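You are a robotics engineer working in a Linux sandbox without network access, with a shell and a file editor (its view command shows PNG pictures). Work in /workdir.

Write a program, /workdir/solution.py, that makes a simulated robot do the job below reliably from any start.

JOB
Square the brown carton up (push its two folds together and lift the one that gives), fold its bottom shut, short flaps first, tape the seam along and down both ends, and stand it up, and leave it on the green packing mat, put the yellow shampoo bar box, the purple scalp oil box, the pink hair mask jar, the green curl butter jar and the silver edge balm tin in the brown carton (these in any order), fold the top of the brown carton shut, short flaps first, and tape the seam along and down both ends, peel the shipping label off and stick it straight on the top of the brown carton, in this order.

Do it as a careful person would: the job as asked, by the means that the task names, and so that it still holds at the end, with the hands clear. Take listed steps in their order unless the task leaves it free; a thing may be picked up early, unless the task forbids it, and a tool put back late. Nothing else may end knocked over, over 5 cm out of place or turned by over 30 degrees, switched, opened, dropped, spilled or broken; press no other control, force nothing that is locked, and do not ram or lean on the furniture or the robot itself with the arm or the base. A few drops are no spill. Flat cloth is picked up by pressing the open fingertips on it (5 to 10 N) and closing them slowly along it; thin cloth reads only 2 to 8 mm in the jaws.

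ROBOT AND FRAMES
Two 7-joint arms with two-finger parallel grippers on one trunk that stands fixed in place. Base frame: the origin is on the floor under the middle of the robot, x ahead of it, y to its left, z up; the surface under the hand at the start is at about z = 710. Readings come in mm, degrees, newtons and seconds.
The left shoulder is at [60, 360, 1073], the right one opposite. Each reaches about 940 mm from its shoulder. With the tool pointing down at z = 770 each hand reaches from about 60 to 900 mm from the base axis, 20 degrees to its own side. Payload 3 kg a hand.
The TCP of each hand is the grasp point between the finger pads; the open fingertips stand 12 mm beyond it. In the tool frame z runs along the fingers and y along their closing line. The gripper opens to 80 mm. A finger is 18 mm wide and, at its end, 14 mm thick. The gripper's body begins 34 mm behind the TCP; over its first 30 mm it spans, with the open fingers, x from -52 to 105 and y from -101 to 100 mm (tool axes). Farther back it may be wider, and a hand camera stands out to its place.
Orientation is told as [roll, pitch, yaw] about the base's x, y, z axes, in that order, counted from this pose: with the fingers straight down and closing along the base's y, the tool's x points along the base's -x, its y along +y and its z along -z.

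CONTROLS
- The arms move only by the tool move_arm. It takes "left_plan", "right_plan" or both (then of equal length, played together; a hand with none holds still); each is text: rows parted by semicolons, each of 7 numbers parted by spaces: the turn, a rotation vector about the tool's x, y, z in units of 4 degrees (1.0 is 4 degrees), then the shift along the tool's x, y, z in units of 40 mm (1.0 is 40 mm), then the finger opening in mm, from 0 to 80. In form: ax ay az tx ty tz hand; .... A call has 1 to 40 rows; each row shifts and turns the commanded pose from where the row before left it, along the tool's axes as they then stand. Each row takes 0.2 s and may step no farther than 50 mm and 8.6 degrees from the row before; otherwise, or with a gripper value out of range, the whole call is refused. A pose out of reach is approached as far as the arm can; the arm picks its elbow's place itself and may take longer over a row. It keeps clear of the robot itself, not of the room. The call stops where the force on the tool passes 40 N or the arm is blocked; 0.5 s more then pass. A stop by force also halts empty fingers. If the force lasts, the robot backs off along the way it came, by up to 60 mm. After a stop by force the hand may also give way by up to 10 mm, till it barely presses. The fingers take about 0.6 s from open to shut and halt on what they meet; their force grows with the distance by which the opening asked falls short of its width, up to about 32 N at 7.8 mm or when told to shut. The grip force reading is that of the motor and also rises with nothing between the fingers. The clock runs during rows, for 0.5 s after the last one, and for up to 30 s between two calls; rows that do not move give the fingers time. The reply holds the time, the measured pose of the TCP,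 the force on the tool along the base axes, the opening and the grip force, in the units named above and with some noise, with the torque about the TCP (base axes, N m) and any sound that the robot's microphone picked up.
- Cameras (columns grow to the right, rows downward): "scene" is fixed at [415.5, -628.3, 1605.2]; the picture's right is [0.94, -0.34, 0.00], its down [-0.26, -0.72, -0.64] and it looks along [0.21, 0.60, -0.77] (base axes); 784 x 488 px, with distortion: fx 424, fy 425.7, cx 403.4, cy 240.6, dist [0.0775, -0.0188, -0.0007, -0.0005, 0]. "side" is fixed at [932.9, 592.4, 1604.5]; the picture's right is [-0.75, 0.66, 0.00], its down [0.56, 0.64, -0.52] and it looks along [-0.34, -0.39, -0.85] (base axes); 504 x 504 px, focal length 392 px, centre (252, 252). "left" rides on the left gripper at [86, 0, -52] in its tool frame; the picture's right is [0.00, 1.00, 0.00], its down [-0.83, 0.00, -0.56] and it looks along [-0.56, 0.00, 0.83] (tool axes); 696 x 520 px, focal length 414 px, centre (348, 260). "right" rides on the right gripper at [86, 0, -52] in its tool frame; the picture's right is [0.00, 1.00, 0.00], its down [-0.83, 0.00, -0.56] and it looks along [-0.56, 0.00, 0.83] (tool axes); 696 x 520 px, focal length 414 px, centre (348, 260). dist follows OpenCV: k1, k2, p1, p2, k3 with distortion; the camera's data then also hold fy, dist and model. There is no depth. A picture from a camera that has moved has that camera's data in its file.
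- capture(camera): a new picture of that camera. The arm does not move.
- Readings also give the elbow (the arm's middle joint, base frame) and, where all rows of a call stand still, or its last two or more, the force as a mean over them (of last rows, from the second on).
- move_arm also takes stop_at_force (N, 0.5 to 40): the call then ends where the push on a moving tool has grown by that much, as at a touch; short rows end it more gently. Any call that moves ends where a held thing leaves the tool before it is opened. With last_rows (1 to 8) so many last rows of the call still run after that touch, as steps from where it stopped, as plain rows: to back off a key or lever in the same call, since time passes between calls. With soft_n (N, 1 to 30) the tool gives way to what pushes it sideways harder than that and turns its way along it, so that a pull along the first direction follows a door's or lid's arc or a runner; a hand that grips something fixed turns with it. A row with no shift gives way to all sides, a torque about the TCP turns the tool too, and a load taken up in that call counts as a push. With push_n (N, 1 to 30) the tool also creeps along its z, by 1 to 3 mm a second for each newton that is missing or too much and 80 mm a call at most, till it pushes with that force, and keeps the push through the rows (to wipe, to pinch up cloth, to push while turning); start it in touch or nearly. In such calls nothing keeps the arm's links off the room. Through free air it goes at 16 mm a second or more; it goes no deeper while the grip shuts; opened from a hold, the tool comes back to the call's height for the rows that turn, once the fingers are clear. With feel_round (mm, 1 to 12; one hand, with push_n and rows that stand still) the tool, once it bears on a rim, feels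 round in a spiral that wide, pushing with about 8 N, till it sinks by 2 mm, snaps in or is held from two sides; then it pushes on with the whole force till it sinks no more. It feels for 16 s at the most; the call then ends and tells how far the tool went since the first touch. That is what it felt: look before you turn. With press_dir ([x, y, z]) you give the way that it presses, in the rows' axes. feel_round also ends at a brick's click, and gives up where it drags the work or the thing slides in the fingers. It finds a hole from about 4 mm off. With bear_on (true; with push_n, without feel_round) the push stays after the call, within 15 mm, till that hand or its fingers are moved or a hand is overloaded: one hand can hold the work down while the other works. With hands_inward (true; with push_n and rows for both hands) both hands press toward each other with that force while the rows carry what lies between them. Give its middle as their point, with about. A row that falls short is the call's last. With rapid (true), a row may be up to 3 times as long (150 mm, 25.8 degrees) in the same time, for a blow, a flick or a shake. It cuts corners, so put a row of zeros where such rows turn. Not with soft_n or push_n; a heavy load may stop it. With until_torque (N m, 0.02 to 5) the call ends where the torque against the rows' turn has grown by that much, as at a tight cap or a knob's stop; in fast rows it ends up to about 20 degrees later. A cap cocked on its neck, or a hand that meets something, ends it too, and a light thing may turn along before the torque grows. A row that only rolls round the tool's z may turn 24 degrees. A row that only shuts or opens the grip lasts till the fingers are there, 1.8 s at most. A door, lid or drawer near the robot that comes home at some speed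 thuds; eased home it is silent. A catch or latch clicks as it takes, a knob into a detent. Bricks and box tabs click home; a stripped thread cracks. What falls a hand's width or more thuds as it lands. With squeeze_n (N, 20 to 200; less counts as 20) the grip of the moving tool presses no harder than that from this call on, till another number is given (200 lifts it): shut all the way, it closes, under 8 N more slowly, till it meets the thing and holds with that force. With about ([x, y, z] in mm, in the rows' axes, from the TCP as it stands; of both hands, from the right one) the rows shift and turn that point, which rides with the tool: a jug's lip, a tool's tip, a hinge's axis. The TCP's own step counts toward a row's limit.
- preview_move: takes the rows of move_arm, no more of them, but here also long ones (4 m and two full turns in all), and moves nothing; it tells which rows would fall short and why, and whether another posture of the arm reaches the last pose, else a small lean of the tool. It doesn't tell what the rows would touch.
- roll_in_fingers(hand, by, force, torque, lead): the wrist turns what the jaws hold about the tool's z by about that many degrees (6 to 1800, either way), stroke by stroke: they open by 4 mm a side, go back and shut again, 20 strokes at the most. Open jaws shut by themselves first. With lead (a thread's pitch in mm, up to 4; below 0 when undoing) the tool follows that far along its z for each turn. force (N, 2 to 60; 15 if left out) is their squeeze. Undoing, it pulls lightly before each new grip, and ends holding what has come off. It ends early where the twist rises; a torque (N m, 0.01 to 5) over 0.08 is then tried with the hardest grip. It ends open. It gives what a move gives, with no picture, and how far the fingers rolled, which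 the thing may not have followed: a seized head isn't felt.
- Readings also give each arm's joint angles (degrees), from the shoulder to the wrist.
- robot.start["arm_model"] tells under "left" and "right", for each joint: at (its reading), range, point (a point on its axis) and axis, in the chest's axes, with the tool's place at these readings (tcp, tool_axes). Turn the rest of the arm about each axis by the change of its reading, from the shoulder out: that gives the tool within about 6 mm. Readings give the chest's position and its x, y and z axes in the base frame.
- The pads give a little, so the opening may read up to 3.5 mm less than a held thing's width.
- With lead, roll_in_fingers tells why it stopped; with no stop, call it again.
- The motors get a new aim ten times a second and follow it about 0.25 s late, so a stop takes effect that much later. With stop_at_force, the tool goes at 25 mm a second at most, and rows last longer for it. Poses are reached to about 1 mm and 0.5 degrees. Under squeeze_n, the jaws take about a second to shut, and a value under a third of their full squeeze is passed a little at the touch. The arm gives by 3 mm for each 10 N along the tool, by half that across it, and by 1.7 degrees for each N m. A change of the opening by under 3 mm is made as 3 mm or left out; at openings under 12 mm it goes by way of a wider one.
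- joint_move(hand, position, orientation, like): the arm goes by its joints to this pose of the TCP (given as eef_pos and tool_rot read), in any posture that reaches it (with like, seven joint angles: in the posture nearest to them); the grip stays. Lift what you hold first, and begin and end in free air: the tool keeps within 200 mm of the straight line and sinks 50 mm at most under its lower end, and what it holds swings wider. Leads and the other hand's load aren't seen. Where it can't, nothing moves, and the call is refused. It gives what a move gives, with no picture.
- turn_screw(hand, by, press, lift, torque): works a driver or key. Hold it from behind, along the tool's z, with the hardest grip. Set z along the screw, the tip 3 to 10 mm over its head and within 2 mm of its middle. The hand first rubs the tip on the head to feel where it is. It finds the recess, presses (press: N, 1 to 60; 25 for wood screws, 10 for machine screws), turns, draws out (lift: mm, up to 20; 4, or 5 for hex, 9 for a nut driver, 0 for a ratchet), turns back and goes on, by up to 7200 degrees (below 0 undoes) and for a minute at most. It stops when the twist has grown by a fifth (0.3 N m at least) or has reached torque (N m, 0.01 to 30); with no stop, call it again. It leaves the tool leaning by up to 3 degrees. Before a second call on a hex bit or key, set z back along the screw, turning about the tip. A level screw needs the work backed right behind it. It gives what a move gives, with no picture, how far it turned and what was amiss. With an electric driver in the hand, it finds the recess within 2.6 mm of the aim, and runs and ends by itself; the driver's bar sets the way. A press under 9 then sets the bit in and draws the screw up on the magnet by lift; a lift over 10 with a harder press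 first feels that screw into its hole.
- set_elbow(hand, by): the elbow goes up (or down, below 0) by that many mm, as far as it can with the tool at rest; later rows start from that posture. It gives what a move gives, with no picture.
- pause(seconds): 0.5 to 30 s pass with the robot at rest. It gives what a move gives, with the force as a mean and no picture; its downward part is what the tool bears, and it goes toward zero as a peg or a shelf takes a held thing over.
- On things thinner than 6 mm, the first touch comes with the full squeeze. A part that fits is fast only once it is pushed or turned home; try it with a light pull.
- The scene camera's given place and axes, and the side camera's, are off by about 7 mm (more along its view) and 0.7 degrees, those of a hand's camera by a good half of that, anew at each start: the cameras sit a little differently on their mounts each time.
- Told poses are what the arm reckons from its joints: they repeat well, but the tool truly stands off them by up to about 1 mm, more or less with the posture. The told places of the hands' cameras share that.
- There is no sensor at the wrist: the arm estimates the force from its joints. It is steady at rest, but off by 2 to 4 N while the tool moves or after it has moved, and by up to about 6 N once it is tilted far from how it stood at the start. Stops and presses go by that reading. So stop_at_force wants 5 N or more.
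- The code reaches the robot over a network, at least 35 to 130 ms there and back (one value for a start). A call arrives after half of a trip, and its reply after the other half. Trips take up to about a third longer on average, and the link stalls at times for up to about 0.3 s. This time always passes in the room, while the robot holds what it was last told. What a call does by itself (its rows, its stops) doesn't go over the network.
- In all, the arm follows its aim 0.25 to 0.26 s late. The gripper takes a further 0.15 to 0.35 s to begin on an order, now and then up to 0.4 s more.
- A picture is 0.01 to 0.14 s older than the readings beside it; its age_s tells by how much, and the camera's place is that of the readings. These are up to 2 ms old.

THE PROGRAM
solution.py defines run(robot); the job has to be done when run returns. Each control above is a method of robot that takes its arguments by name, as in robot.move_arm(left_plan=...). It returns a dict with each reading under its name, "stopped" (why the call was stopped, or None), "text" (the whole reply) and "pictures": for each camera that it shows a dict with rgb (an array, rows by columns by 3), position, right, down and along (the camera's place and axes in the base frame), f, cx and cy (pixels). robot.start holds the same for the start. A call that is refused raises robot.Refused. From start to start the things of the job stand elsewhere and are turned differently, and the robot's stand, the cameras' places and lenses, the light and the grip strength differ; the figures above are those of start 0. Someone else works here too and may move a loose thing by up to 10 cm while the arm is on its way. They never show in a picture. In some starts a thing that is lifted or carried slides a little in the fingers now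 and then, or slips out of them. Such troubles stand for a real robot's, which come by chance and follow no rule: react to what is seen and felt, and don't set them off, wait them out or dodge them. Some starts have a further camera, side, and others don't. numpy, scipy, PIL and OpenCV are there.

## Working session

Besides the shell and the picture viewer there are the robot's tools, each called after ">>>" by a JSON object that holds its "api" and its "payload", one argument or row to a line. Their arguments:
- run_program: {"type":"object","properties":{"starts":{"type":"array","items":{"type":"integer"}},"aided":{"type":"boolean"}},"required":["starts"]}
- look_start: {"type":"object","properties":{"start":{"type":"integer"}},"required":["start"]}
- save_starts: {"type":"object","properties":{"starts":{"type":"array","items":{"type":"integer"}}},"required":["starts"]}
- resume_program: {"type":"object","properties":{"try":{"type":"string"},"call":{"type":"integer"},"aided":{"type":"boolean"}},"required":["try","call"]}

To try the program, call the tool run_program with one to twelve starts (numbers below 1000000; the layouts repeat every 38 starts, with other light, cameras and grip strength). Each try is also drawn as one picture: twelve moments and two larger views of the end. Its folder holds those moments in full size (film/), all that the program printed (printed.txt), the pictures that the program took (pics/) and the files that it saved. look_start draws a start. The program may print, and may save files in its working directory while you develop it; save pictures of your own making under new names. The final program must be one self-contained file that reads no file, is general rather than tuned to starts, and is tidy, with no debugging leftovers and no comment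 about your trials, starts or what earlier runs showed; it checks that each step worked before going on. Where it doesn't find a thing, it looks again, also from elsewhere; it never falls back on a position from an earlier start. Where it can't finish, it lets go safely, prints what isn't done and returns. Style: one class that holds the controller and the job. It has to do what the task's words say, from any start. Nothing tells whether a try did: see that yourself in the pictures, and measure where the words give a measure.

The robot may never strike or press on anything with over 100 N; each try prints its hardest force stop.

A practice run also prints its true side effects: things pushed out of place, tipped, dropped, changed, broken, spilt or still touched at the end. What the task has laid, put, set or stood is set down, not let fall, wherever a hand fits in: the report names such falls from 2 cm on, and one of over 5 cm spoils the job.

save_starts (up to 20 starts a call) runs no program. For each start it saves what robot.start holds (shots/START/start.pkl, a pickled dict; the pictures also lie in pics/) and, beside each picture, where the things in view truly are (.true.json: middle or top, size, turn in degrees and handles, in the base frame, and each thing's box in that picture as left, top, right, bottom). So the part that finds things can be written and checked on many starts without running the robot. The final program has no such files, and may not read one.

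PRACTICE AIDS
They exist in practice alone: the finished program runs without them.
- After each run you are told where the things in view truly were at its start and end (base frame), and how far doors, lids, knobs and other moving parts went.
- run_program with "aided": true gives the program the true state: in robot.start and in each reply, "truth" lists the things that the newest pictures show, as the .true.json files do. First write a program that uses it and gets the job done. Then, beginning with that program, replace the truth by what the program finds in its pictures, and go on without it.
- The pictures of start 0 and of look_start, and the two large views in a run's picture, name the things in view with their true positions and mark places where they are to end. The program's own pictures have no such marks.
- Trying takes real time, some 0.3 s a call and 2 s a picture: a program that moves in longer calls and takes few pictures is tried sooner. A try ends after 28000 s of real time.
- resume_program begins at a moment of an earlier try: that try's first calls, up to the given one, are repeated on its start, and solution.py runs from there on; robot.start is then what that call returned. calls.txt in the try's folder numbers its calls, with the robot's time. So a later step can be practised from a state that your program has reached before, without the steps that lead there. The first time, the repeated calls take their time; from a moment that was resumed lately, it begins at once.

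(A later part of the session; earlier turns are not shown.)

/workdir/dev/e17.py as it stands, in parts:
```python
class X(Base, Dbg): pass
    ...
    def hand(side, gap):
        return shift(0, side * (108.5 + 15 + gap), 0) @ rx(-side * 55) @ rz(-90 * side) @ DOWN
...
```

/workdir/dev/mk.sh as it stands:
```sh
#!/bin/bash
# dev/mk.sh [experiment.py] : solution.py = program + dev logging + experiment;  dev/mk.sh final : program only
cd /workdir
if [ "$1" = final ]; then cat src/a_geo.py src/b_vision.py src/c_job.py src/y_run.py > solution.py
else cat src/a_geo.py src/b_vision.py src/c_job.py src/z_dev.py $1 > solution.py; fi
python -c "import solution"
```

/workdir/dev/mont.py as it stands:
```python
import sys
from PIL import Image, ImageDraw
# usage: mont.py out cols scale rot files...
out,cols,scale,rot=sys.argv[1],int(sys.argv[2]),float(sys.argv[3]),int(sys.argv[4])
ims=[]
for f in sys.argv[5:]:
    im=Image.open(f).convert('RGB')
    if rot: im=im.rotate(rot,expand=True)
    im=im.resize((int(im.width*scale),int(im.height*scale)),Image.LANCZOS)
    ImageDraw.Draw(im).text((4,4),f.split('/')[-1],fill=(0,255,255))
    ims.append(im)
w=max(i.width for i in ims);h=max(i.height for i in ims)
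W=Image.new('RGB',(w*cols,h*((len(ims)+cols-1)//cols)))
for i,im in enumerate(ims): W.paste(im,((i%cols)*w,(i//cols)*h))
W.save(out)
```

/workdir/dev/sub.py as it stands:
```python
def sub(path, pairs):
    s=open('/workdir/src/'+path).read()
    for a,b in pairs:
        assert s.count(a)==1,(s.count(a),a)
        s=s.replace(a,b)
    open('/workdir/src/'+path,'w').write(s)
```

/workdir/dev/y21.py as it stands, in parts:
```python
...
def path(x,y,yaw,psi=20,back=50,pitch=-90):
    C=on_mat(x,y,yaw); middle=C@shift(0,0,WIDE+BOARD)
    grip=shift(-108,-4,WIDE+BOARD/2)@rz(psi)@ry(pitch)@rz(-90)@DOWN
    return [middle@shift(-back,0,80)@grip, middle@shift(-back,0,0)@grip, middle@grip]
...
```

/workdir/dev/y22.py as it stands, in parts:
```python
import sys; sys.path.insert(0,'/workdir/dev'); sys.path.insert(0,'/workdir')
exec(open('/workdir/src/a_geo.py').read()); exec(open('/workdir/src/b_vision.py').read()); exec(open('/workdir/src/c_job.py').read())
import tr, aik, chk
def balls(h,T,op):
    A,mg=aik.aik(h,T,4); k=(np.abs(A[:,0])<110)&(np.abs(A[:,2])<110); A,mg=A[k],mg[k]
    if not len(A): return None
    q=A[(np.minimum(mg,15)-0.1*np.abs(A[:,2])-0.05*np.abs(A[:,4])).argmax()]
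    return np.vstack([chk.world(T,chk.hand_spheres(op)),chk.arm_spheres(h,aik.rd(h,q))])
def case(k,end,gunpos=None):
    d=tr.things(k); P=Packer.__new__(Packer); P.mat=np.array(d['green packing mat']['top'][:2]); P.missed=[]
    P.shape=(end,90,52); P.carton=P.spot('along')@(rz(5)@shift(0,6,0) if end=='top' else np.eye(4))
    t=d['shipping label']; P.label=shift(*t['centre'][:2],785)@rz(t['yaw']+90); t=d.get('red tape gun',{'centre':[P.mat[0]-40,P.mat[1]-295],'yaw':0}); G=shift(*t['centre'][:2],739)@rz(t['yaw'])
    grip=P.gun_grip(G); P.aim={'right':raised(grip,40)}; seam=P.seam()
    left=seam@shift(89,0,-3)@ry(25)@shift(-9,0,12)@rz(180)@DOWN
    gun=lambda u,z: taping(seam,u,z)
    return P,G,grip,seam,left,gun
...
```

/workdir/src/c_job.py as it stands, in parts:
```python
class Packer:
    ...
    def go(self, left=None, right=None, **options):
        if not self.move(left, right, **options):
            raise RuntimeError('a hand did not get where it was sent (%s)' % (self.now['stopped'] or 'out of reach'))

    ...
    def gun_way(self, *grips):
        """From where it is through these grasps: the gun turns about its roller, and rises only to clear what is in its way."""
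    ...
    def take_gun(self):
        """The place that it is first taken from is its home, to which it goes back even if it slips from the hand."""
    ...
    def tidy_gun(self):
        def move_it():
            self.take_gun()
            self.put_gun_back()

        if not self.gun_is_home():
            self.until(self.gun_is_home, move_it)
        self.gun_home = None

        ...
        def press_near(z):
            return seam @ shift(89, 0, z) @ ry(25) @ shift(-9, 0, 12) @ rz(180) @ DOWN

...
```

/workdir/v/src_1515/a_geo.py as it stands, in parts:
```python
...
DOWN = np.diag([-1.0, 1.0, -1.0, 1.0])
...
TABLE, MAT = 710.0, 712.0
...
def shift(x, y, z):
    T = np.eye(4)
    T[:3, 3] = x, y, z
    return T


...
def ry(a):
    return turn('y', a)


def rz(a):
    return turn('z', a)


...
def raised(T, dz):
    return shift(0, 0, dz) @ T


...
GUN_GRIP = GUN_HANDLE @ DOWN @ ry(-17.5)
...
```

```bash
cd /workdir; cat > dev/y23.py <<'E'
from y22 import *
for k in (2,3,6,17,22,33,36,30,8):
    for end in ('bottom','top'):
        P,G,grip,seam,left,gun=case(k,end); L=balls('left',left,40)
        L2=balls('left',seam@shift(89,0,80)@ry(25)@shift(-9,0,12)@rz(180)@DOWN,68)
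        keys=(shift(0,-170,0)@gun(-138,TABLE-seam[2,3]),gun(-135,-40))
        way=[P.aim['right']]+P.gun_way(*keys)
        c=[int(min(chk.ss(L,b),chk.ss(L2,b))) if (b:=balls('right',T,22)) is not None else 999 for T in way]
        P.aim['right']=raised(shift(max(P.carton[0,3]+30-G[0,3],0),0,0)@G@GUN_GRIP,40); w0=P.aim['right']; P.aim['right']=raised(grip,40)
        w1=P.gun_way(w0); P.aim['right']=w1[-1]
        way2=[w1[-1]]+P.gun_way(*keys)
        c2=[int(min(chk.ss(L,b),chk.ss(L2,b))) if (b:=balls('right',T,22)) is not None else 999 for T in way2]
        print(k,end[:3],c[:12],'z',[int(T[2,3]) for T in way[:7]],'| flat ahead z%d'%w1[-1][2,3],c2[:6])
E
cd dev; python y23.py
```

```text
2 bot [62, 6, 31, 8, 35, 83, 140, 167, 197, 186, 176, 162] z [779, 854, 880, 905, 903, 924, 937] | flat ahead z779 [79, 65, 28, 44, 75, 115]
2 top [25, 6, 26, 2, 39, 101, 140, 167, 197, 185, 175, 166] z [779, 814, 847, 877, 903, 924, 937] | flat ahead z779 [55, 55, 34, 35, 77, 131]
3 bot [38, 43, 8, 21, 61, 111, 152, 175, 197, 186, 176, 162] z [779, 875, 901, 925, 929, 922, 936] | flat ahead z779 [71, 59, 24, 44, 78, 119]
3 top [28, 41, 12, 18, 68, 126, 152, 174, 197, 185, 175, 166] z [779, 810, 843, 874, 901, 922, 936] | flat ahead z779 [57, 46, 31, 37, 81, 135]
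6 bot [29, 0, 12, -1, 54, 114, 143, 170, 172, 183, 168, 152] z [779, 912, 964, 989, 1010, 1019, 994] | flat ahead z779 [80, 54, 29, 44, 72, 114]
6 top [12, 0, 13, -1, 54, 114, 142, 170, 198, 186, 176, 168] z [779, 837, 889, 914, 935, 944, 936] | flat ahead z779 [53, 47, 35, 34, 75, 129]
17 bot [24, 11, 16, 4, 58, 120, 145, 171, 172, 183, 168, 152] z [779, 888, 951, 978, 1000, 1017, 936] | flat ahead z779 [90, 59, 49, 40, 74, 114]
17 top [23, 12, 16, 4, 58, 120, 148, 173, 198, 186, 176, 168] z [779, 818, 876, 903, 925, 942, 936] | flat ahead z779 [63, 58, 46, 40, 76, 129]
22 bot [44, 5, 19, -1, 45, 107, 145, 155, 172, 183, 168, 152] z [779, 881, 906, 960, 982, 999, 936] | flat ahead z779 [91, 58, 49, 41, 75, 115]
22 top [26, 5, 19, -1, 45, 107, 145, 172, 198, 186, 176, 168] z [779, 811, 839, 885, 907, 924, 936] | flat ahead z779 [64, 57, 46, 40, 77, 130]
33 bot [22, 1, 9, 0, 57, 117, 143, 171, 179, 187, 175, 158] z [779, 916, 967, 992, 1014, 1023, 1004] | flat ahead z779 [82, 63, 31, 43, 72, 113]
33 top [12, 1, 10, 0, 56, 117, 143, 171, 198, 186, 176, 168] z [779, 841, 892, 917, 939, 948, 936] | flat ahead z779 [53, 56, 37, 34, 75, 128]
36 bot [62, -6, 24, 0, 25, 77, 135, 165, 197, 186, 176, 162] z [779, 864, 890, 915, 907, 924, 937] | flat ahead z779 [69, 52, 22, 41, 74, 116]
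36 top [25, -6, 24, -3, 31, 95, 135, 165, 197, 185, 175, 166] z [779, 814, 847, 877, 903, 924, 937] | flat ahead z779 [52, 46, 29, 34, 78, 132]
30 bot [72, 50, 53, 16, 49, 94, 152, 175, 171, 182, 167, 151] z [779, 805, 838, 870, 898, 921, 936] | flat ahead z779 [118, 84, 74, 59, 85, 121]
30 top [61, 28, 44, 16, 49, 110, 152, 175, 198, 186, 176, 168] z [779, 805, 838, 870, 898, 921, 936] | flat ahead z779 [97, 83, 73, 59, 87, 135]
8 bot [21, 44, 6, 29, 84, 131, 151, 173, 195, 184, 174, 165] z [779, 915, 972, 997, 1019, 1013, 936] | flat ahead z779 [81, 64, 30, 42, 70, 111]
8 top [20, 44, 6, 29, 84, 131, 151, 173, 195, 183, 173, 164] z [779, 840, 897, 922, 944, 938, 936] | flat ahead z779 [52, 62, 36, 32, 72, 126]
```

```bash
cd /workdir; cat > /tmp/e.py <<'E'
import sys; sys.path.insert(0,'/workdir/dev')
from sub import sub
sub('c_job.py',[
("""        self.take_gun()
        self.go(press_near(80), jaws={'left': 68}, step=30)
""","""        self.take_gun()
        # The gun goes ahead far enough for the right wrist to pass the left hand.
        ahead = max(seam[0, 3] + 25 - self.gun_home[0, 3], 0)
        self.go(right=self.gun_way(shift(ahead, 0, 40) @ self.gun_home @ GUN_GRIP), step=25)
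        self.go(press_near(80), jaws={'left': 68}, step=30)
""")])
E
python /tmp/e.py; python - <<'E'
import re
L=[l.split() for l in open('/workdir/runs/099_start234/calls.txt')]
prev=0
for i,l in enumerate(L):
    t=float(l[1])
    if l[3]=='pause': print(l[0],t,round(t-prev,1),end=' | ')
    prev=t
E
echo; ls runs/099_start234/pics | grep png | awk -F_ '$1>=196' | tr '\n' ' '; ls runs/099_start234/film
```

```text
55 95.5 4.6 | 77 146.8 4.6 | 96 182.7 4.6 | 121 220.6 1.6 | 233 446.8 3.6 | 245 469.5 3.6 | 310 583.4 1.5 | 359 670.3 3.6 | 368 700.9 15.6 | 391 746.0 4.6 | 416 785.7 1.6 | 
231_left.png 232_right.png 234_right.png 237_right.png 241_right.png 244_right.png 266_left.png 267_right.png 281_left.png 282_right.png 290_left.png 291_right.png 295_left.png 297_left.png 299_left.png 304_right.png 313_left.png 314_right.png 317_left.png 322_right.png 331_left.png 332_right.png 334_left.png 339_right.png 348_left.png 349_right.png 351_left.png 360_left.png 361_right.png 364_left.png 368_left.png 371_left.png 376_right.png 385_left.png 386_right.png 388_left.png 393_right.png 402_left.png 403_right.png 411_left.png 412_right.png 422_left.png 423_right.png 432_left.png 433_right.png 445_left.png 446_right.png 448_right.png 451_right.png 479_left.png 480_right.png 482_right.png 486_right.png 491_right.png 493_right.png 546_left.png 547_right.png 549_right.png 553_right.png 558_right.png 560_right.png 562_right.png 589_left.png 590_right.png 592_right.png 00_0s.png
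01_39s.png
02_74s.png
03_122s.png
04_174s.png
05_246s.png
06_344s.png
07_479s.png
08_655s.png
09_778s.png
10_910s.png
11_1023s.png
```

```bash
cd /workdir; sed -n 392,432p runs/099_start234/calls.txt | tr '\n' ';'; P=runs/099_start234/pics; python dev/mont.py /tmp/m.png 4 0.55 0 $P/237_right.png $P/241_right.png $P/364_left.png $P/371_left.png $P/432_left.png $P/445_left.png $P/448_right.png $P/451_right.png $P/479_left.png $P/480_right.png $P/491_right.png $P/493_right.png
```

```text
392 748.7 s move_arm;393 749.9 s move_arm;394 751.7 s move_arm;395 751.7 s capture;396 751.8 s capture;397 755.5 s move_arm;398 755.6 s capture;399 757.2 s move_arm;400 758.6 s joint_move;401 758.6 s capture;402 762.1 s move_arm;403 764.3 s move_arm;404 766.2 s move_arm;405 768.3 s move_arm;406 771.3 s move_arm;407 772.7 s move_arm;408 774.0 s move_arm;409 775.3 s move_arm;410 776.6 s move_arm;411 777.9 s move_arm;412 779.2 s move_arm;413 780.5 s move_arm;414 781.7 s move_arm;415 784.1 s move_arm;416 785.7 s pause;417 787.2 s move_arm;418 789.4 s move_arm;419 791.1 s move_arm;420 792.7 s move_arm;421 794.8 s move_arm;422 795.8 s move_arm;423 797.6 s move_arm;424 798.8 s move_arm;425 800.2 s move_arm;426 803.4 s move_arm;427 805.7 s joint_move;428 805.8 s capture;429 805.9 s capture;430 809.6 s move_arm;431 809.7 s capture;432 810.7 s move_arm;
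```

View /tmp/m.png

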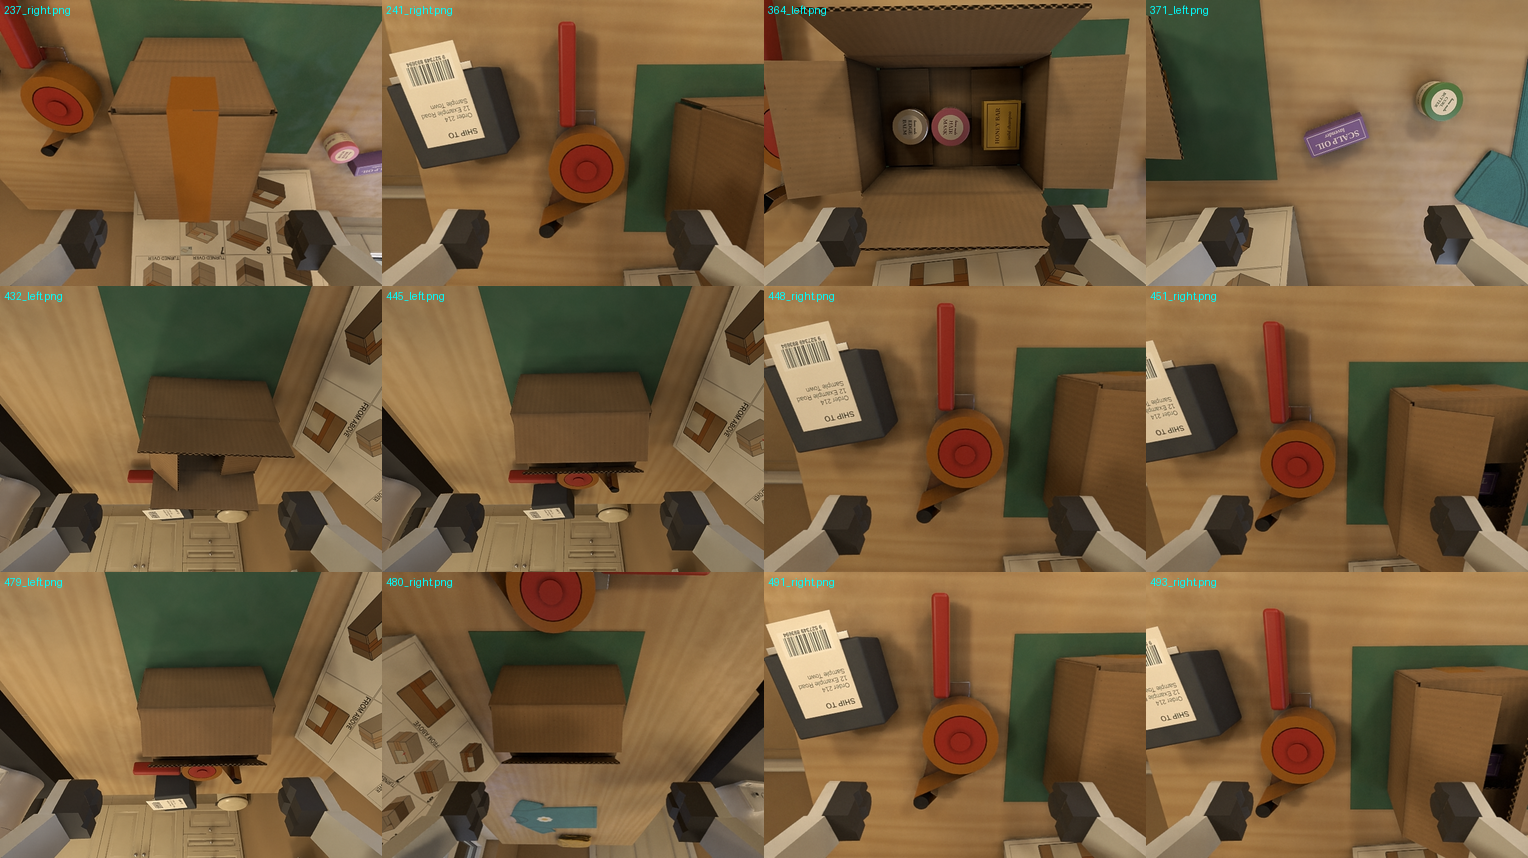

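```bash
cd /workdir && dev/mk.sh final && awk 'length>130' solution.py | wc -l && wc -l solution.py && diff v/src_1515/solution.py solution.py
```

```text
0
1854 solution.py
856d855
<             angles = Rotation.from_matrix((T @ DOWN)[:3, :3]).as_euler('xyz', degrees=True).tolist()
858,861c857,864
<             upright = [-side * bearing, 15, 0, 110, 0, 55, wrap(side * (angles[2] - bearing) + 45) - 45]
<             with contextlib.suppress(self.robot.Refused):
<                 self.note(self.robot.joint_move(hand=hand, position=T[:3, 3].tolist(), orientation=angles, like=upright))
<                 self.aim[hand] = self.tool(hand)
---
>             wrist = wrap(side * (yaw_of(T @ DOWN) - bearing) + 45) - 45
>             self.by_joints(hand, T, [-side * bearing, 15, 0, 110, 0, 55, wrist])
> 
>     def by_joints(self, hand, T, posture):
>         angles = Rotation.from_matrix((T @ DOWN)[:3, :3]).as_euler('xyz', degrees=True).tolist()
>         with contextlib.suppress(self.robot.Refused):
>             self.note(self.robot.joint_move(hand=hand, position=T[:3, 3].tolist(), orientation=angles, like=posture))
>             self.aim[hand] = self.tool(hand)
1164c1167,1172
<         self.go(middle @ shift(-50, 0, 80) @ grip, self.parking(-1), jaws={'left': 50})
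---
>         self.move(middle @ shift(-50, 0, 80) @ grip, self.parking(-1), jaws={'left': 50})
>         if self.now['left_elbow'][0] < 0:
>             # With its elbow swung behind the trunk, the arm would not get to the flap.
>             self.lift(1030, ['left'])
>             self.by_joints('left', middle @ shift(-50, 0, 160) @ grip, [45, 10, 15, 140, -100, 90, 60])
>         self.go(middle @ shift(-50, 0, 80) @ grip)
1418a1427,1429
>         # The gun goes ahead far enough for the right wrist to pass the left hand.
>         ahead = max(seam[0, 3] + 25 - self.gun_home[0, 3], 0)
>         self.go(right=self.gun_way(shift(ahead, 0, 40) @ self.gun_home @ GUN_GRIP), step=25)
```

```bash
cd /workdir && (time M=3 timeout 400 python dev/mock.py 6 36 3 2>&1 | tail -30 | cut -c1-200)
```

```text
t 715.5999999999991
LR fold_longs:528 6(5) 36(5) 3(5)
LR fold_longs:538 6(5) 36(5) 3(5)
real	0m24.330s
user	0m22.597s
sys	0m0.182s
```

```bash
cd /workdir && mkdir -p v/src_1610 && cp src/*.py solution.py v/src_1610/ && python -c "import ast;ast.parse(open('solution.py').read())" && sed -n 1150,1200p solution.py && sed -n 1405,1470p solution.py
```

```text
        self.wait(4)
        self.pair(creases, [(125, 50, -1, 36, 5), (115, 42, -1, 34, 0), (108, 34, -1, 34, 0), (102, 26, -1, 34, 0),
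                            (97, 18, -2, 34, 0), (93, 11, -3, 34, 0), (90, 6, -4, 34, 0)], step=9)
        self.go(shift(0, 8, 4) @ self.aim['left'], shift(0, -15, 8) @ self.aim['right'], step=5)
        self.go(shift(0, 20, 80) @ self.aim['left'], shift(0, -50, 40) @ self.aim['right'])
        self.carton = base @ shift(0, -123, 0)

    def pinch_flap(self, hand):
        self.go(jaws={hand: 0}, rest=2)
        if not 1.5 < self.opening(hand) < 8:
            raise RuntimeError('the %s hand missed the flap' % hand)

    def stand_bottom_up(self):
        """Take the lying tube by its upper bottom flap and stand it on its top flaps."""
        middle = self.carton @ shift(0, 0, WIDE + BOARD)
        grip = shift(-108, -4, WIDE + BOARD / 2) @ rz(20) @ ry(-90) @ rz(-90) @ DOWN
        goal = self.spot('tube')
        self.move(middle @ shift(-50, 0, 80) @ grip, self.parking(-1), jaws={'left': 50})
        if self.now['left_elbow'][0] < 0:
            # With its elbow swung behind the trunk, the arm would not get to the flap.
            self.lift(1030, ['left'])
            self.by_joints('left', middle @ shift(-50, 0, 160) @ grip, [45, 10, 15, 140, -100, 90, 60])
        self.go(middle @ shift(-50, 0, 80) @ grip)
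        self.go([middle @ shift(-50, 0, 0) @ grip, middle @ grip], step=20)
        self.pinch_flap('left')
        path = []
        for angle, height in ((0, 90), (15, 125), (30, 150), (45, 158), (60, 160), (75, 152), (90, 137)):
            frame = blend(middle, goal @ rz(-90), angle / 90)
            frame[2, 3] = MAT + height
            path.append(frame @ ry(angle) @ grip)
        self.go(path, step=20, swing=5)
        self.set_down('left', 18)
        self.go(jaws={'left': 40}, rest=1)
        self.go([raised(self.aim['left'], 40), shift(-50, 20, 60) @ self.aim['left']])
        self.carton = goal
        self.travel(shift(-30, 90, 70) @ self.parking(1))

    def erect(self):
        if self.shape == FLAT:
            self.align_flat()
            self.square_up()
        else:
            self.stand_bottom_up()

    def fold_shorts(self):
        """Crease both short flaps as far in as they go, so that they stay down."""
        end = self.shape[0]
        frame = self.carton @ rz(-90) @ shift(0, 0, CREASE[end] - 4)
        deepest = {1: 158, -1: 158} if end == 'bottom' else {1: 108, -1: 135}
        angles = [0, 15, 30, 50, 70, 84, 90] + list(np.linspace(100, deepest[-1], 7))
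        self.pair(lambda s: raised(short_push(frame, s, -12, 14), 90), opening=80)
        def dab(z):
            """A steady push on the far wall would only twist the gun in the jaws; a quick one makes the tape take hold."""
            rips = self.sounds.count('rip')
            for u, up in ((-107, 0), (-103, 4), (-98, 2)):
                for along in (-125, u, -125):
                    roll((along, z + up), step=30)
                if self.sounds.count('rip') > rips:
                    return

        def press_near(z):
            return seam @ shift(89, 0, z) @ ry(25) @ shift(-9, 0, 12) @ rz(180) @ DOWN

        def press_far(z, aside=0.0):
            return seam @ rz(180) @ shift(35, 20 + aside, z) @ rx(-25) @ shift(0, -9, 12) @ edgewise(1)

        def homeward(x, y, share):
            """The roller here beside the carton, and the gun turned by this share toward how it lies at its home."""
            T = blend(gun(0, 0, 40) @ inv(GUN_GRIP), self.gun_home, share)
            T[:3, 3] = apply(self.carton, [x, y, 0])
            return T @ shift(*-GUN_ROLLER) @ GUN_GRIP

        self.take_gun()
        # The gun goes ahead far enough for the right wrist to pass the left hand.
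        ahead = max(seam[0, 3] + 25 - self.gun_home[0, 3], 0)
        self.go(right=self.gun_way(shift(ahead, 0, 40) @ self.gun_home @ GUN_GRIP), step=25)
        self.go(press_near(80), jaws={'left': 68}, step=30)
        # The fingers close in step with the flaps that they push down, or one of them would drag the carton aside.
        for a in (52, 56, 60, 65, 70, 76):
            across = 2 * (WIDE - 55 * sind(a) + BOARD * cosd(a))
            self.go(press_near(55 * cosd(a) + BOARD * sind(a)), jaws={'left': across}, step=12)
        self.jaws['left'] = 40
        self.bear_down('left', press_near, -3, 19, step=12)
        self.go(right=self.gun_way(shift(0, -170, 0) @ gun(-138, TABLE - seam[2, 3]), gun(-135, tail + 5)), step=25)
        try:
            self.sounds.clear()
            for z in (tail, -30, -12):
                dab(z)
            if 'rip' not in self.sounds:
                raise RuntimeError('the tape did not take hold')
            roll((-122, 28), (-96, 28), step=15, rest=2)
            free = self.force('right')[2]
            for _ in range(3):
                roll((-94, 10), step=4, rest=2)
                missing = 9 - (self.force('right')[2] - free)
                roller[0] -= np.clip(missing / 2.2, -5, 5)
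                if abs(missing) < 3:
                    break
            roll((-70, 8, 8), (0, 8, 8), step=6)
            self.go([press_near(40), shift(0, 200, 60) @ press_near(40), press_far(70, 170)], step=25)
            roll((92, 8, 10), (96, 9.5, 35), step=6)
            self.go(press_far(40), jaws={'left': 80}, step=30)
            self.bear_down('left', press_far, -3, 17)
            roll((104, 9.5, 44), (115, 8, 50), (124, 2, 62), (126, -6, 78))
            roll((114, -6, 78), (109, -38, 78), step=4)
            self.sounds.clear()
            for lean in (48, 44, 40, 36):
                roll((113, -40, lean))
                if 'snap' in self.sounds:
                    break
        finally:
            u, z, lean = last
            if abs(u) > LONG and z < 9:
                away = [gun(np.sign(u) * out, z + up, min(lean, 48)) for out, up in ((135, 2), (145, 20))]
                self.move(right=away, step=8, swing=3)
            self.move([raised(self.aim['left'], 63), shift(0, 200, 123) @ self.aim['left']], step=25)
        self.put_gun_back(homeward(-140, -130, 0.35), homeward(-60, -235, 0.6))
```

>>> {"api": "run_program", "payload": {
  "starts": [264,272,269,268,245,250,261,236,237,238,239,240]
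}}

```text
start 264: the program ran to its end; ended at 857 s after 459 calls; force stops 0; side effects: none; picture: runs/102_start264/film.png
truly, at the start (base frame, mm): brown carton middle [546.0, 133.0, 714.0], turned -87.0 degrees; green packing mat top [610.0, 105.0, 712.0], turned -90.0 degrees; yellow shampoo bar box middle [673.0, 441.0, 725.0], turned 26.0 degrees; brown carton inside top [502.0, 130.0, 790.0], turned -87.0 degrees; purple scalp oil box middle [564.0, 428.0, 727.0], turned -49.0 degrees; pink hair mask jar middle [446.0, 371.0, 731.0], turned 130.0 degrees; green curl butter jar middle [592.0, 568.0, 731.0], turned -180.0 degrees; silver edge balm tin middle [716.0, 354.0, 724.0], turned -7.0 degrees; shipping label middle [635.0, -351.0, 785.0], turned -81.0 degrees; brown carton back bottom flap middle [465.0, -22.0, 723.0], turned to 0.0 degrees (shut 90.0, open 0.0); brown carton right bottom flap middle [471.0, -52.0, 716.0], turned to -0.0 degrees (shut 90.0, open 0.0); brown carton back wall middle [554.0, -17.0, 723.0], turned to 178.0 degrees (shut 90.0, open 0.0); red tape gun middle [535.0, -187.0, 739.0], turned -5.0 degrees; brown carton back top flap middle [643.0, -12.0, 723.0], turned to 0.0 degrees (shut 90.0, open 0.0); brown carton right top flap middle [641.0, -43.0, 716.0], turned to -0.0 degrees (shut 90.0, open 0.0); brown carton front bottom flap middle [457.0, 128.0, 714.0], turned to 0.0 degrees (shut 90.0, open 0.0)
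truly, at the end (base frame, mm): brown carton middle [610.0, -50.0, 764.0], turned -180.0 degrees; green packing mat top [610.0, 105.0, 712.0], turned -90.0 degrees; yellow shampoo bar box middle [540.0, 34.0, 734.0], turned 91.0 degrees; purple scalp oil box middle [617.0, 34.0, 774.0], turned 87.0 degrees; pink hair mask jar middle [611.0, 36.0, 736.0], turned -138.0 degrees; green curl butter jar middle [546.0, 36.0, 770.0], turned -88.0 degrees; silver edge balm tin middle [669.0, 37.0, 733.0], turned 85.0 degrees; shipping label middle [611.0, -1.0, 817.0], turned -90.0 degrees; brown carton front top flap middle [610.0, -11.0, 815.0], turned to 90.2 degrees (shut 90.0, open 0.0); brown carton back top flap middle [603.0, 66.0, 815.0], turned to 90.2 degrees (shut 90.0, open 0.0); red tape gun middle [549.0, -188.0, 739.0], turned -4.0 degrees; brown carton back wall middle [602.0, 104.0, 764.0], turned to 92.6 degrees (shut 90.0, open 0.0); brown carton right top flap middle [537.0, 28.0, 811.0], turned to 89.9 degrees (shut 90.0, open 0.0); label feeder middle [660.0, -347.0, 747.0], turned -81.0 degrees; brown carton left top flap middle [675.0, 26.0, 811.0], turned to 89.9 degrees (shut 90.0, open 0.0); brown carton right wall middle [499.0, 26.0, 764.0], turned to 87.4 degrees (shut 90.0, open 0.0)
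truly, parts that move: brown carton back bottom flap turns from 90 (shut) to 0 (open) degrees: 0 at the start, -1.6 to 90.4 on the way, 90 at the end; brown carton right bottom flap turns from 90 (shut) to 0 (open) degrees: -0 at the start, -0 to 156.2 on the way, 89.7 at the end; brown carton back wall turns from 90 (shut) to 0 (open) degrees: 178 at the start, 45 to 178 on the way, 92.6 at the end; brown carton back top flap turns from 90 (shut) to 0 (open) degrees: 0 at the start, -33.6 to 90.3 on the way, 90.2 at the end; brown carton right top flap turns from 90 (shut) to 0 (open) degrees: -0 at the start, -141.4 to 104.4 on the way, 89.9 at the end; brown carton front bottom flap turns from 90 (shut) to 0 (open) degrees: 0 at the start, -1.2 to 90.3 on the way, 90 at the end; brown carton left bottom flap turns from 90 (shut) to 0 (open) degrees: 0 at the start, 0 to 149.4 on the way, 89.7 at the end; brown carton left wall turns from 90 (shut) to 0 (open) degrees: 2 at the start, 2 to 135 on the way, 87.4 at the end
The carton is packed, taped and labelled.

start 272: the program ran to its end; ended at 1006 s after 537 calls; force stops 0; side effects: none; picture: runs/102_start272/film.png
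truly, at the start (base frame, mm): brown carton middle [487.0, -74.0, 714.0], turned 135.0 degrees; green packing mat top [610.0, 5.0, 712.0], turned -90.0 degrees; yellow shampoo bar box middle [410.0, 311.0, 725.0], turned -150.0 degrees; brown carton inside top [517.0, -43.0, 791.0], turned 135.0 degrees; purple scalp oil box middle [760.0, 350.0, 727.0], turned -71.0 degrees; pink hair mask jar middle [712.0, 249.0, 731.0], turned -4.0 degrees; green curl butter jar middle [621.0, 451.0, 731.0], turned -30.0 degrees; silver edge balm tin middle [534.0, 428.0, 724.0], turned -2.0 degrees; shipping label middle [503.0, -446.0, 785.0], turned -79.0 degrees; red tape gun middle [566.0, -275.0, 739.0], turned -1.0 degrees; brown carton left wall middle [508.0, -95.0, 721.0], turned to 2.0 degrees (shut 90.0, open 0.0); brown carton left bottom flap middle [568.0, -36.0, 722.0], turned to 0.0 degrees (shut 90.0, open 0.0); brown carton left top flap middle [447.0, -155.0, 720.0], turned to 0.0 degrees (shut 90.0, open 0.0); brown carton front bottom flap middle [550.0, -11.0, 715.0], turned to 0.0 degrees (shut 90.0, open 0.0); brown carton front top flap middle [424.0, -136.0, 713.0], turned to 0.1 degrees (shut 90.0, open 0.0); label feeder middle [529.0, -441.0, 747.0], turned -79.0 degrees
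truly, at the end (base frame, mm): brown carton middle [611.0, -134.0, 764.0], turned -180.0 degrees; green packing mat top [610.0, 5.0, 712.0], turned -90.0 degrees; yellow shampoo bar box middle [538.0, -50.0, 734.0], turned -89.0 degrees; brown carton inside top [610.0, -58.0, 720.0], turned -180.0 degrees; purple scalp oil box middle [610.0, -49.0, 774.0], turned 91.0 degrees; pink hair mask jar middle [609.0, -49.0, 736.0], turned 86.0 degrees; green curl butter jar middle [543.0, -49.0, 770.0], turned 61.0 degrees; silver edge balm tin middle [670.0, -50.0, 733.0], turned 89.0 degrees; shipping label middle [503.0, -446.0, 785.0], turned -79.0 degrees; brown carton front top flap middle [611.0, -96.0, 815.0], turned to 90.3 degrees (shut 90.0, open 0.0); brown carton back top flap middle [604.0, -19.0, 815.0], turned to 90.3 degrees (shut 90.0, open 0.0); red tape gun middle [571.0, -285.0, 739.0], turned -2.0 degrees; brown carton back wall middle [603.0, 19.0, 764.0], turned to 92.5 degrees (shut 90.0, open 0.0); label feeder middle [529.0, -441.0, 747.0], turned -79.0 degrees; brown carton right top flap middle [538.0, -57.0, 811.0], turned to 90.0 degrees (shut 90.0, open 0.0); brown carton left top flap middle [676.0, -59.0, 811.0], turned to 90.0 degrees (shut 90.0, open 0.0)
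truly, parts that move: brown carton left wall turns from 90 (shut) to 0 (open) degrees: 2 at the start, 2 to 135 on the way, 87.5 at the end; brown carton left bottom flap turns from 90 (shut) to 0 (open) degrees: 0 at the start, 0 to 153.6 on the way, 89.7 at the end; brown carton left top flap turns from 90 (shut) to 0 (open) degrees: 0 at the start, -133.5 to 131.2 on the way, 90 at the end; brown carton front bottom flap turns from 90 (shut) to 0 (open) degrees: 0 at the start, -1.3 to 90.3 on the way, 90 at the end; brown carton front top flap turns from 90 (shut) to 0 (open) degrees: 0.1 at the start, -34.3 to 90.7 on the way, 90.3 at the end; brown carton back bottom flap turns from 90 (shut) to 0 (open) degrees: 0 at the start, -2.4 to 90.3 on the way, 90 at the end; brown carton right bottom flap turns from 90 (shut) to 0 (open) degrees: -0 at the start, -0.1 to 151.7 on the way, 89.7 at the end; brown carton back wall turns from 90 (shut) to 0 (open) degrees: 178 at the start, 45 to 178 on the way, 92.5 at the end
Interrupted, as a hand did not get where it was sent (out of reach).
Interrupted, as a hand did not get where it was sent (out of reach).
Interrupted, as a hand did not get where it was sent (out of reach).
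Stopped, as a hand did not get where it was sent (out of reach). Not done: tape the top, stick the label on, leave the carton on the mat.

start 269: the program ran to its end; ended at 861 s after 448 calls; force stops 0; side effects: none; picture: runs/102_start269/film.png
truly, at the start (base frame, mm): brown carton middle [625.0, 136.0, 714.0], turned -84.0 degrees; green packing mat top [610.0, 105.0, 712.0], turned -90.0 degrees; yellow shampoo bar box middle [650.0, 475.0, 725.0], turned 120.0 degrees; brown carton inside top [580.0, 131.0, 790.0], turned -84.0 degrees; purple scalp oil box middle [739.0, 345.0, 728.0], turned 96.0 degrees; pink hair mask jar middle [489.0, 379.0, 731.0], turned -72.0 degrees; green curl butter jar middle [755.0, 495.0, 731.0], turned -111.0 degrees; silver edge balm tin middle [624.0, 353.0, 724.0], turned -87.0 degrees; shipping label middle [552.0, -367.0, 785.0], turned -92.0 degrees; brown carton back wall middle [641.0, -14.0, 723.0], turned to 178.0 degrees (shut 90.0, open 0.0); brown carton right wall middle [644.0, -44.0, 716.0], turned to 2.0 degrees (shut 90.0, open 0.0); brown carton back top flap middle [729.0, -4.0, 723.0], turned to 0.0 degrees (shut 90.0, open 0.0); brown carton right top flap middle [728.0, -34.0, 716.0], turned to -0.0 degrees (shut 90.0, open 0.0); red tape gun middle [615.0, -194.0, 739.0], turned -8.0 degrees; brown carton back bottom flap middle [552.0, -23.0, 723.0], turned to 0.0 degrees (shut 90.0, open 0.0); brown carton right bottom flap middle [559.0, -53.0, 716.0], turned to -0.0 degrees (shut 90.0, open 0.0)
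truly, at the end (base frame, mm): brown carton middle [619.0, -47.0, 764.0], turned -180.0 degrees; green packing mat top [610.0, 105.0, 712.0], turned -90.0 degrees; yellow shampoo bar box middle [548.0, 41.0, 734.0], turned -90.0 degrees; brown carton inside top [619.0, 30.0, 720.0], turned -180.0 degrees; purple scalp oil box middle [621.0, 37.0, 774.0], turned 90.0 degrees; pink hair mask jar middle [620.0, 39.0, 736.0], turned 17.0 degrees; green curl butter jar middle [554.0, 37.0, 770.0], turned -21.0 degrees; silver edge balm tin middle [679.0, 39.0, 733.0], turned 3.0 degrees; shipping label middle [619.0, 0.0, 817.0], turned -90.0 degrees; brown carton front top flap middle [619.0, -9.0, 815.0], turned to 90.2 degrees (shut 90.0, open 0.0); red tape gun middle [613.0, -205.0, 739.0], turned -8.0 degrees; brown carton back top flap middle [613.0, 68.0, 815.0], turned to 90.1 degrees (shut 90.0, open 0.0); brown carton back wall middle [613.0, 106.0, 764.0], turned to 92.5 degrees (shut 90.0, open 0.0); brown carton right top flap middle [547.0, 31.0, 811.0], turned to 89.9 degrees (shut 90.0, open 0.0); label feeder middle [578.0, -367.0, 747.0], turned -92.0 degrees; brown carton left top flap middle [685.0, 28.0, 811.0], turned to 89.9 degrees (shut 90.0, open 0.0)
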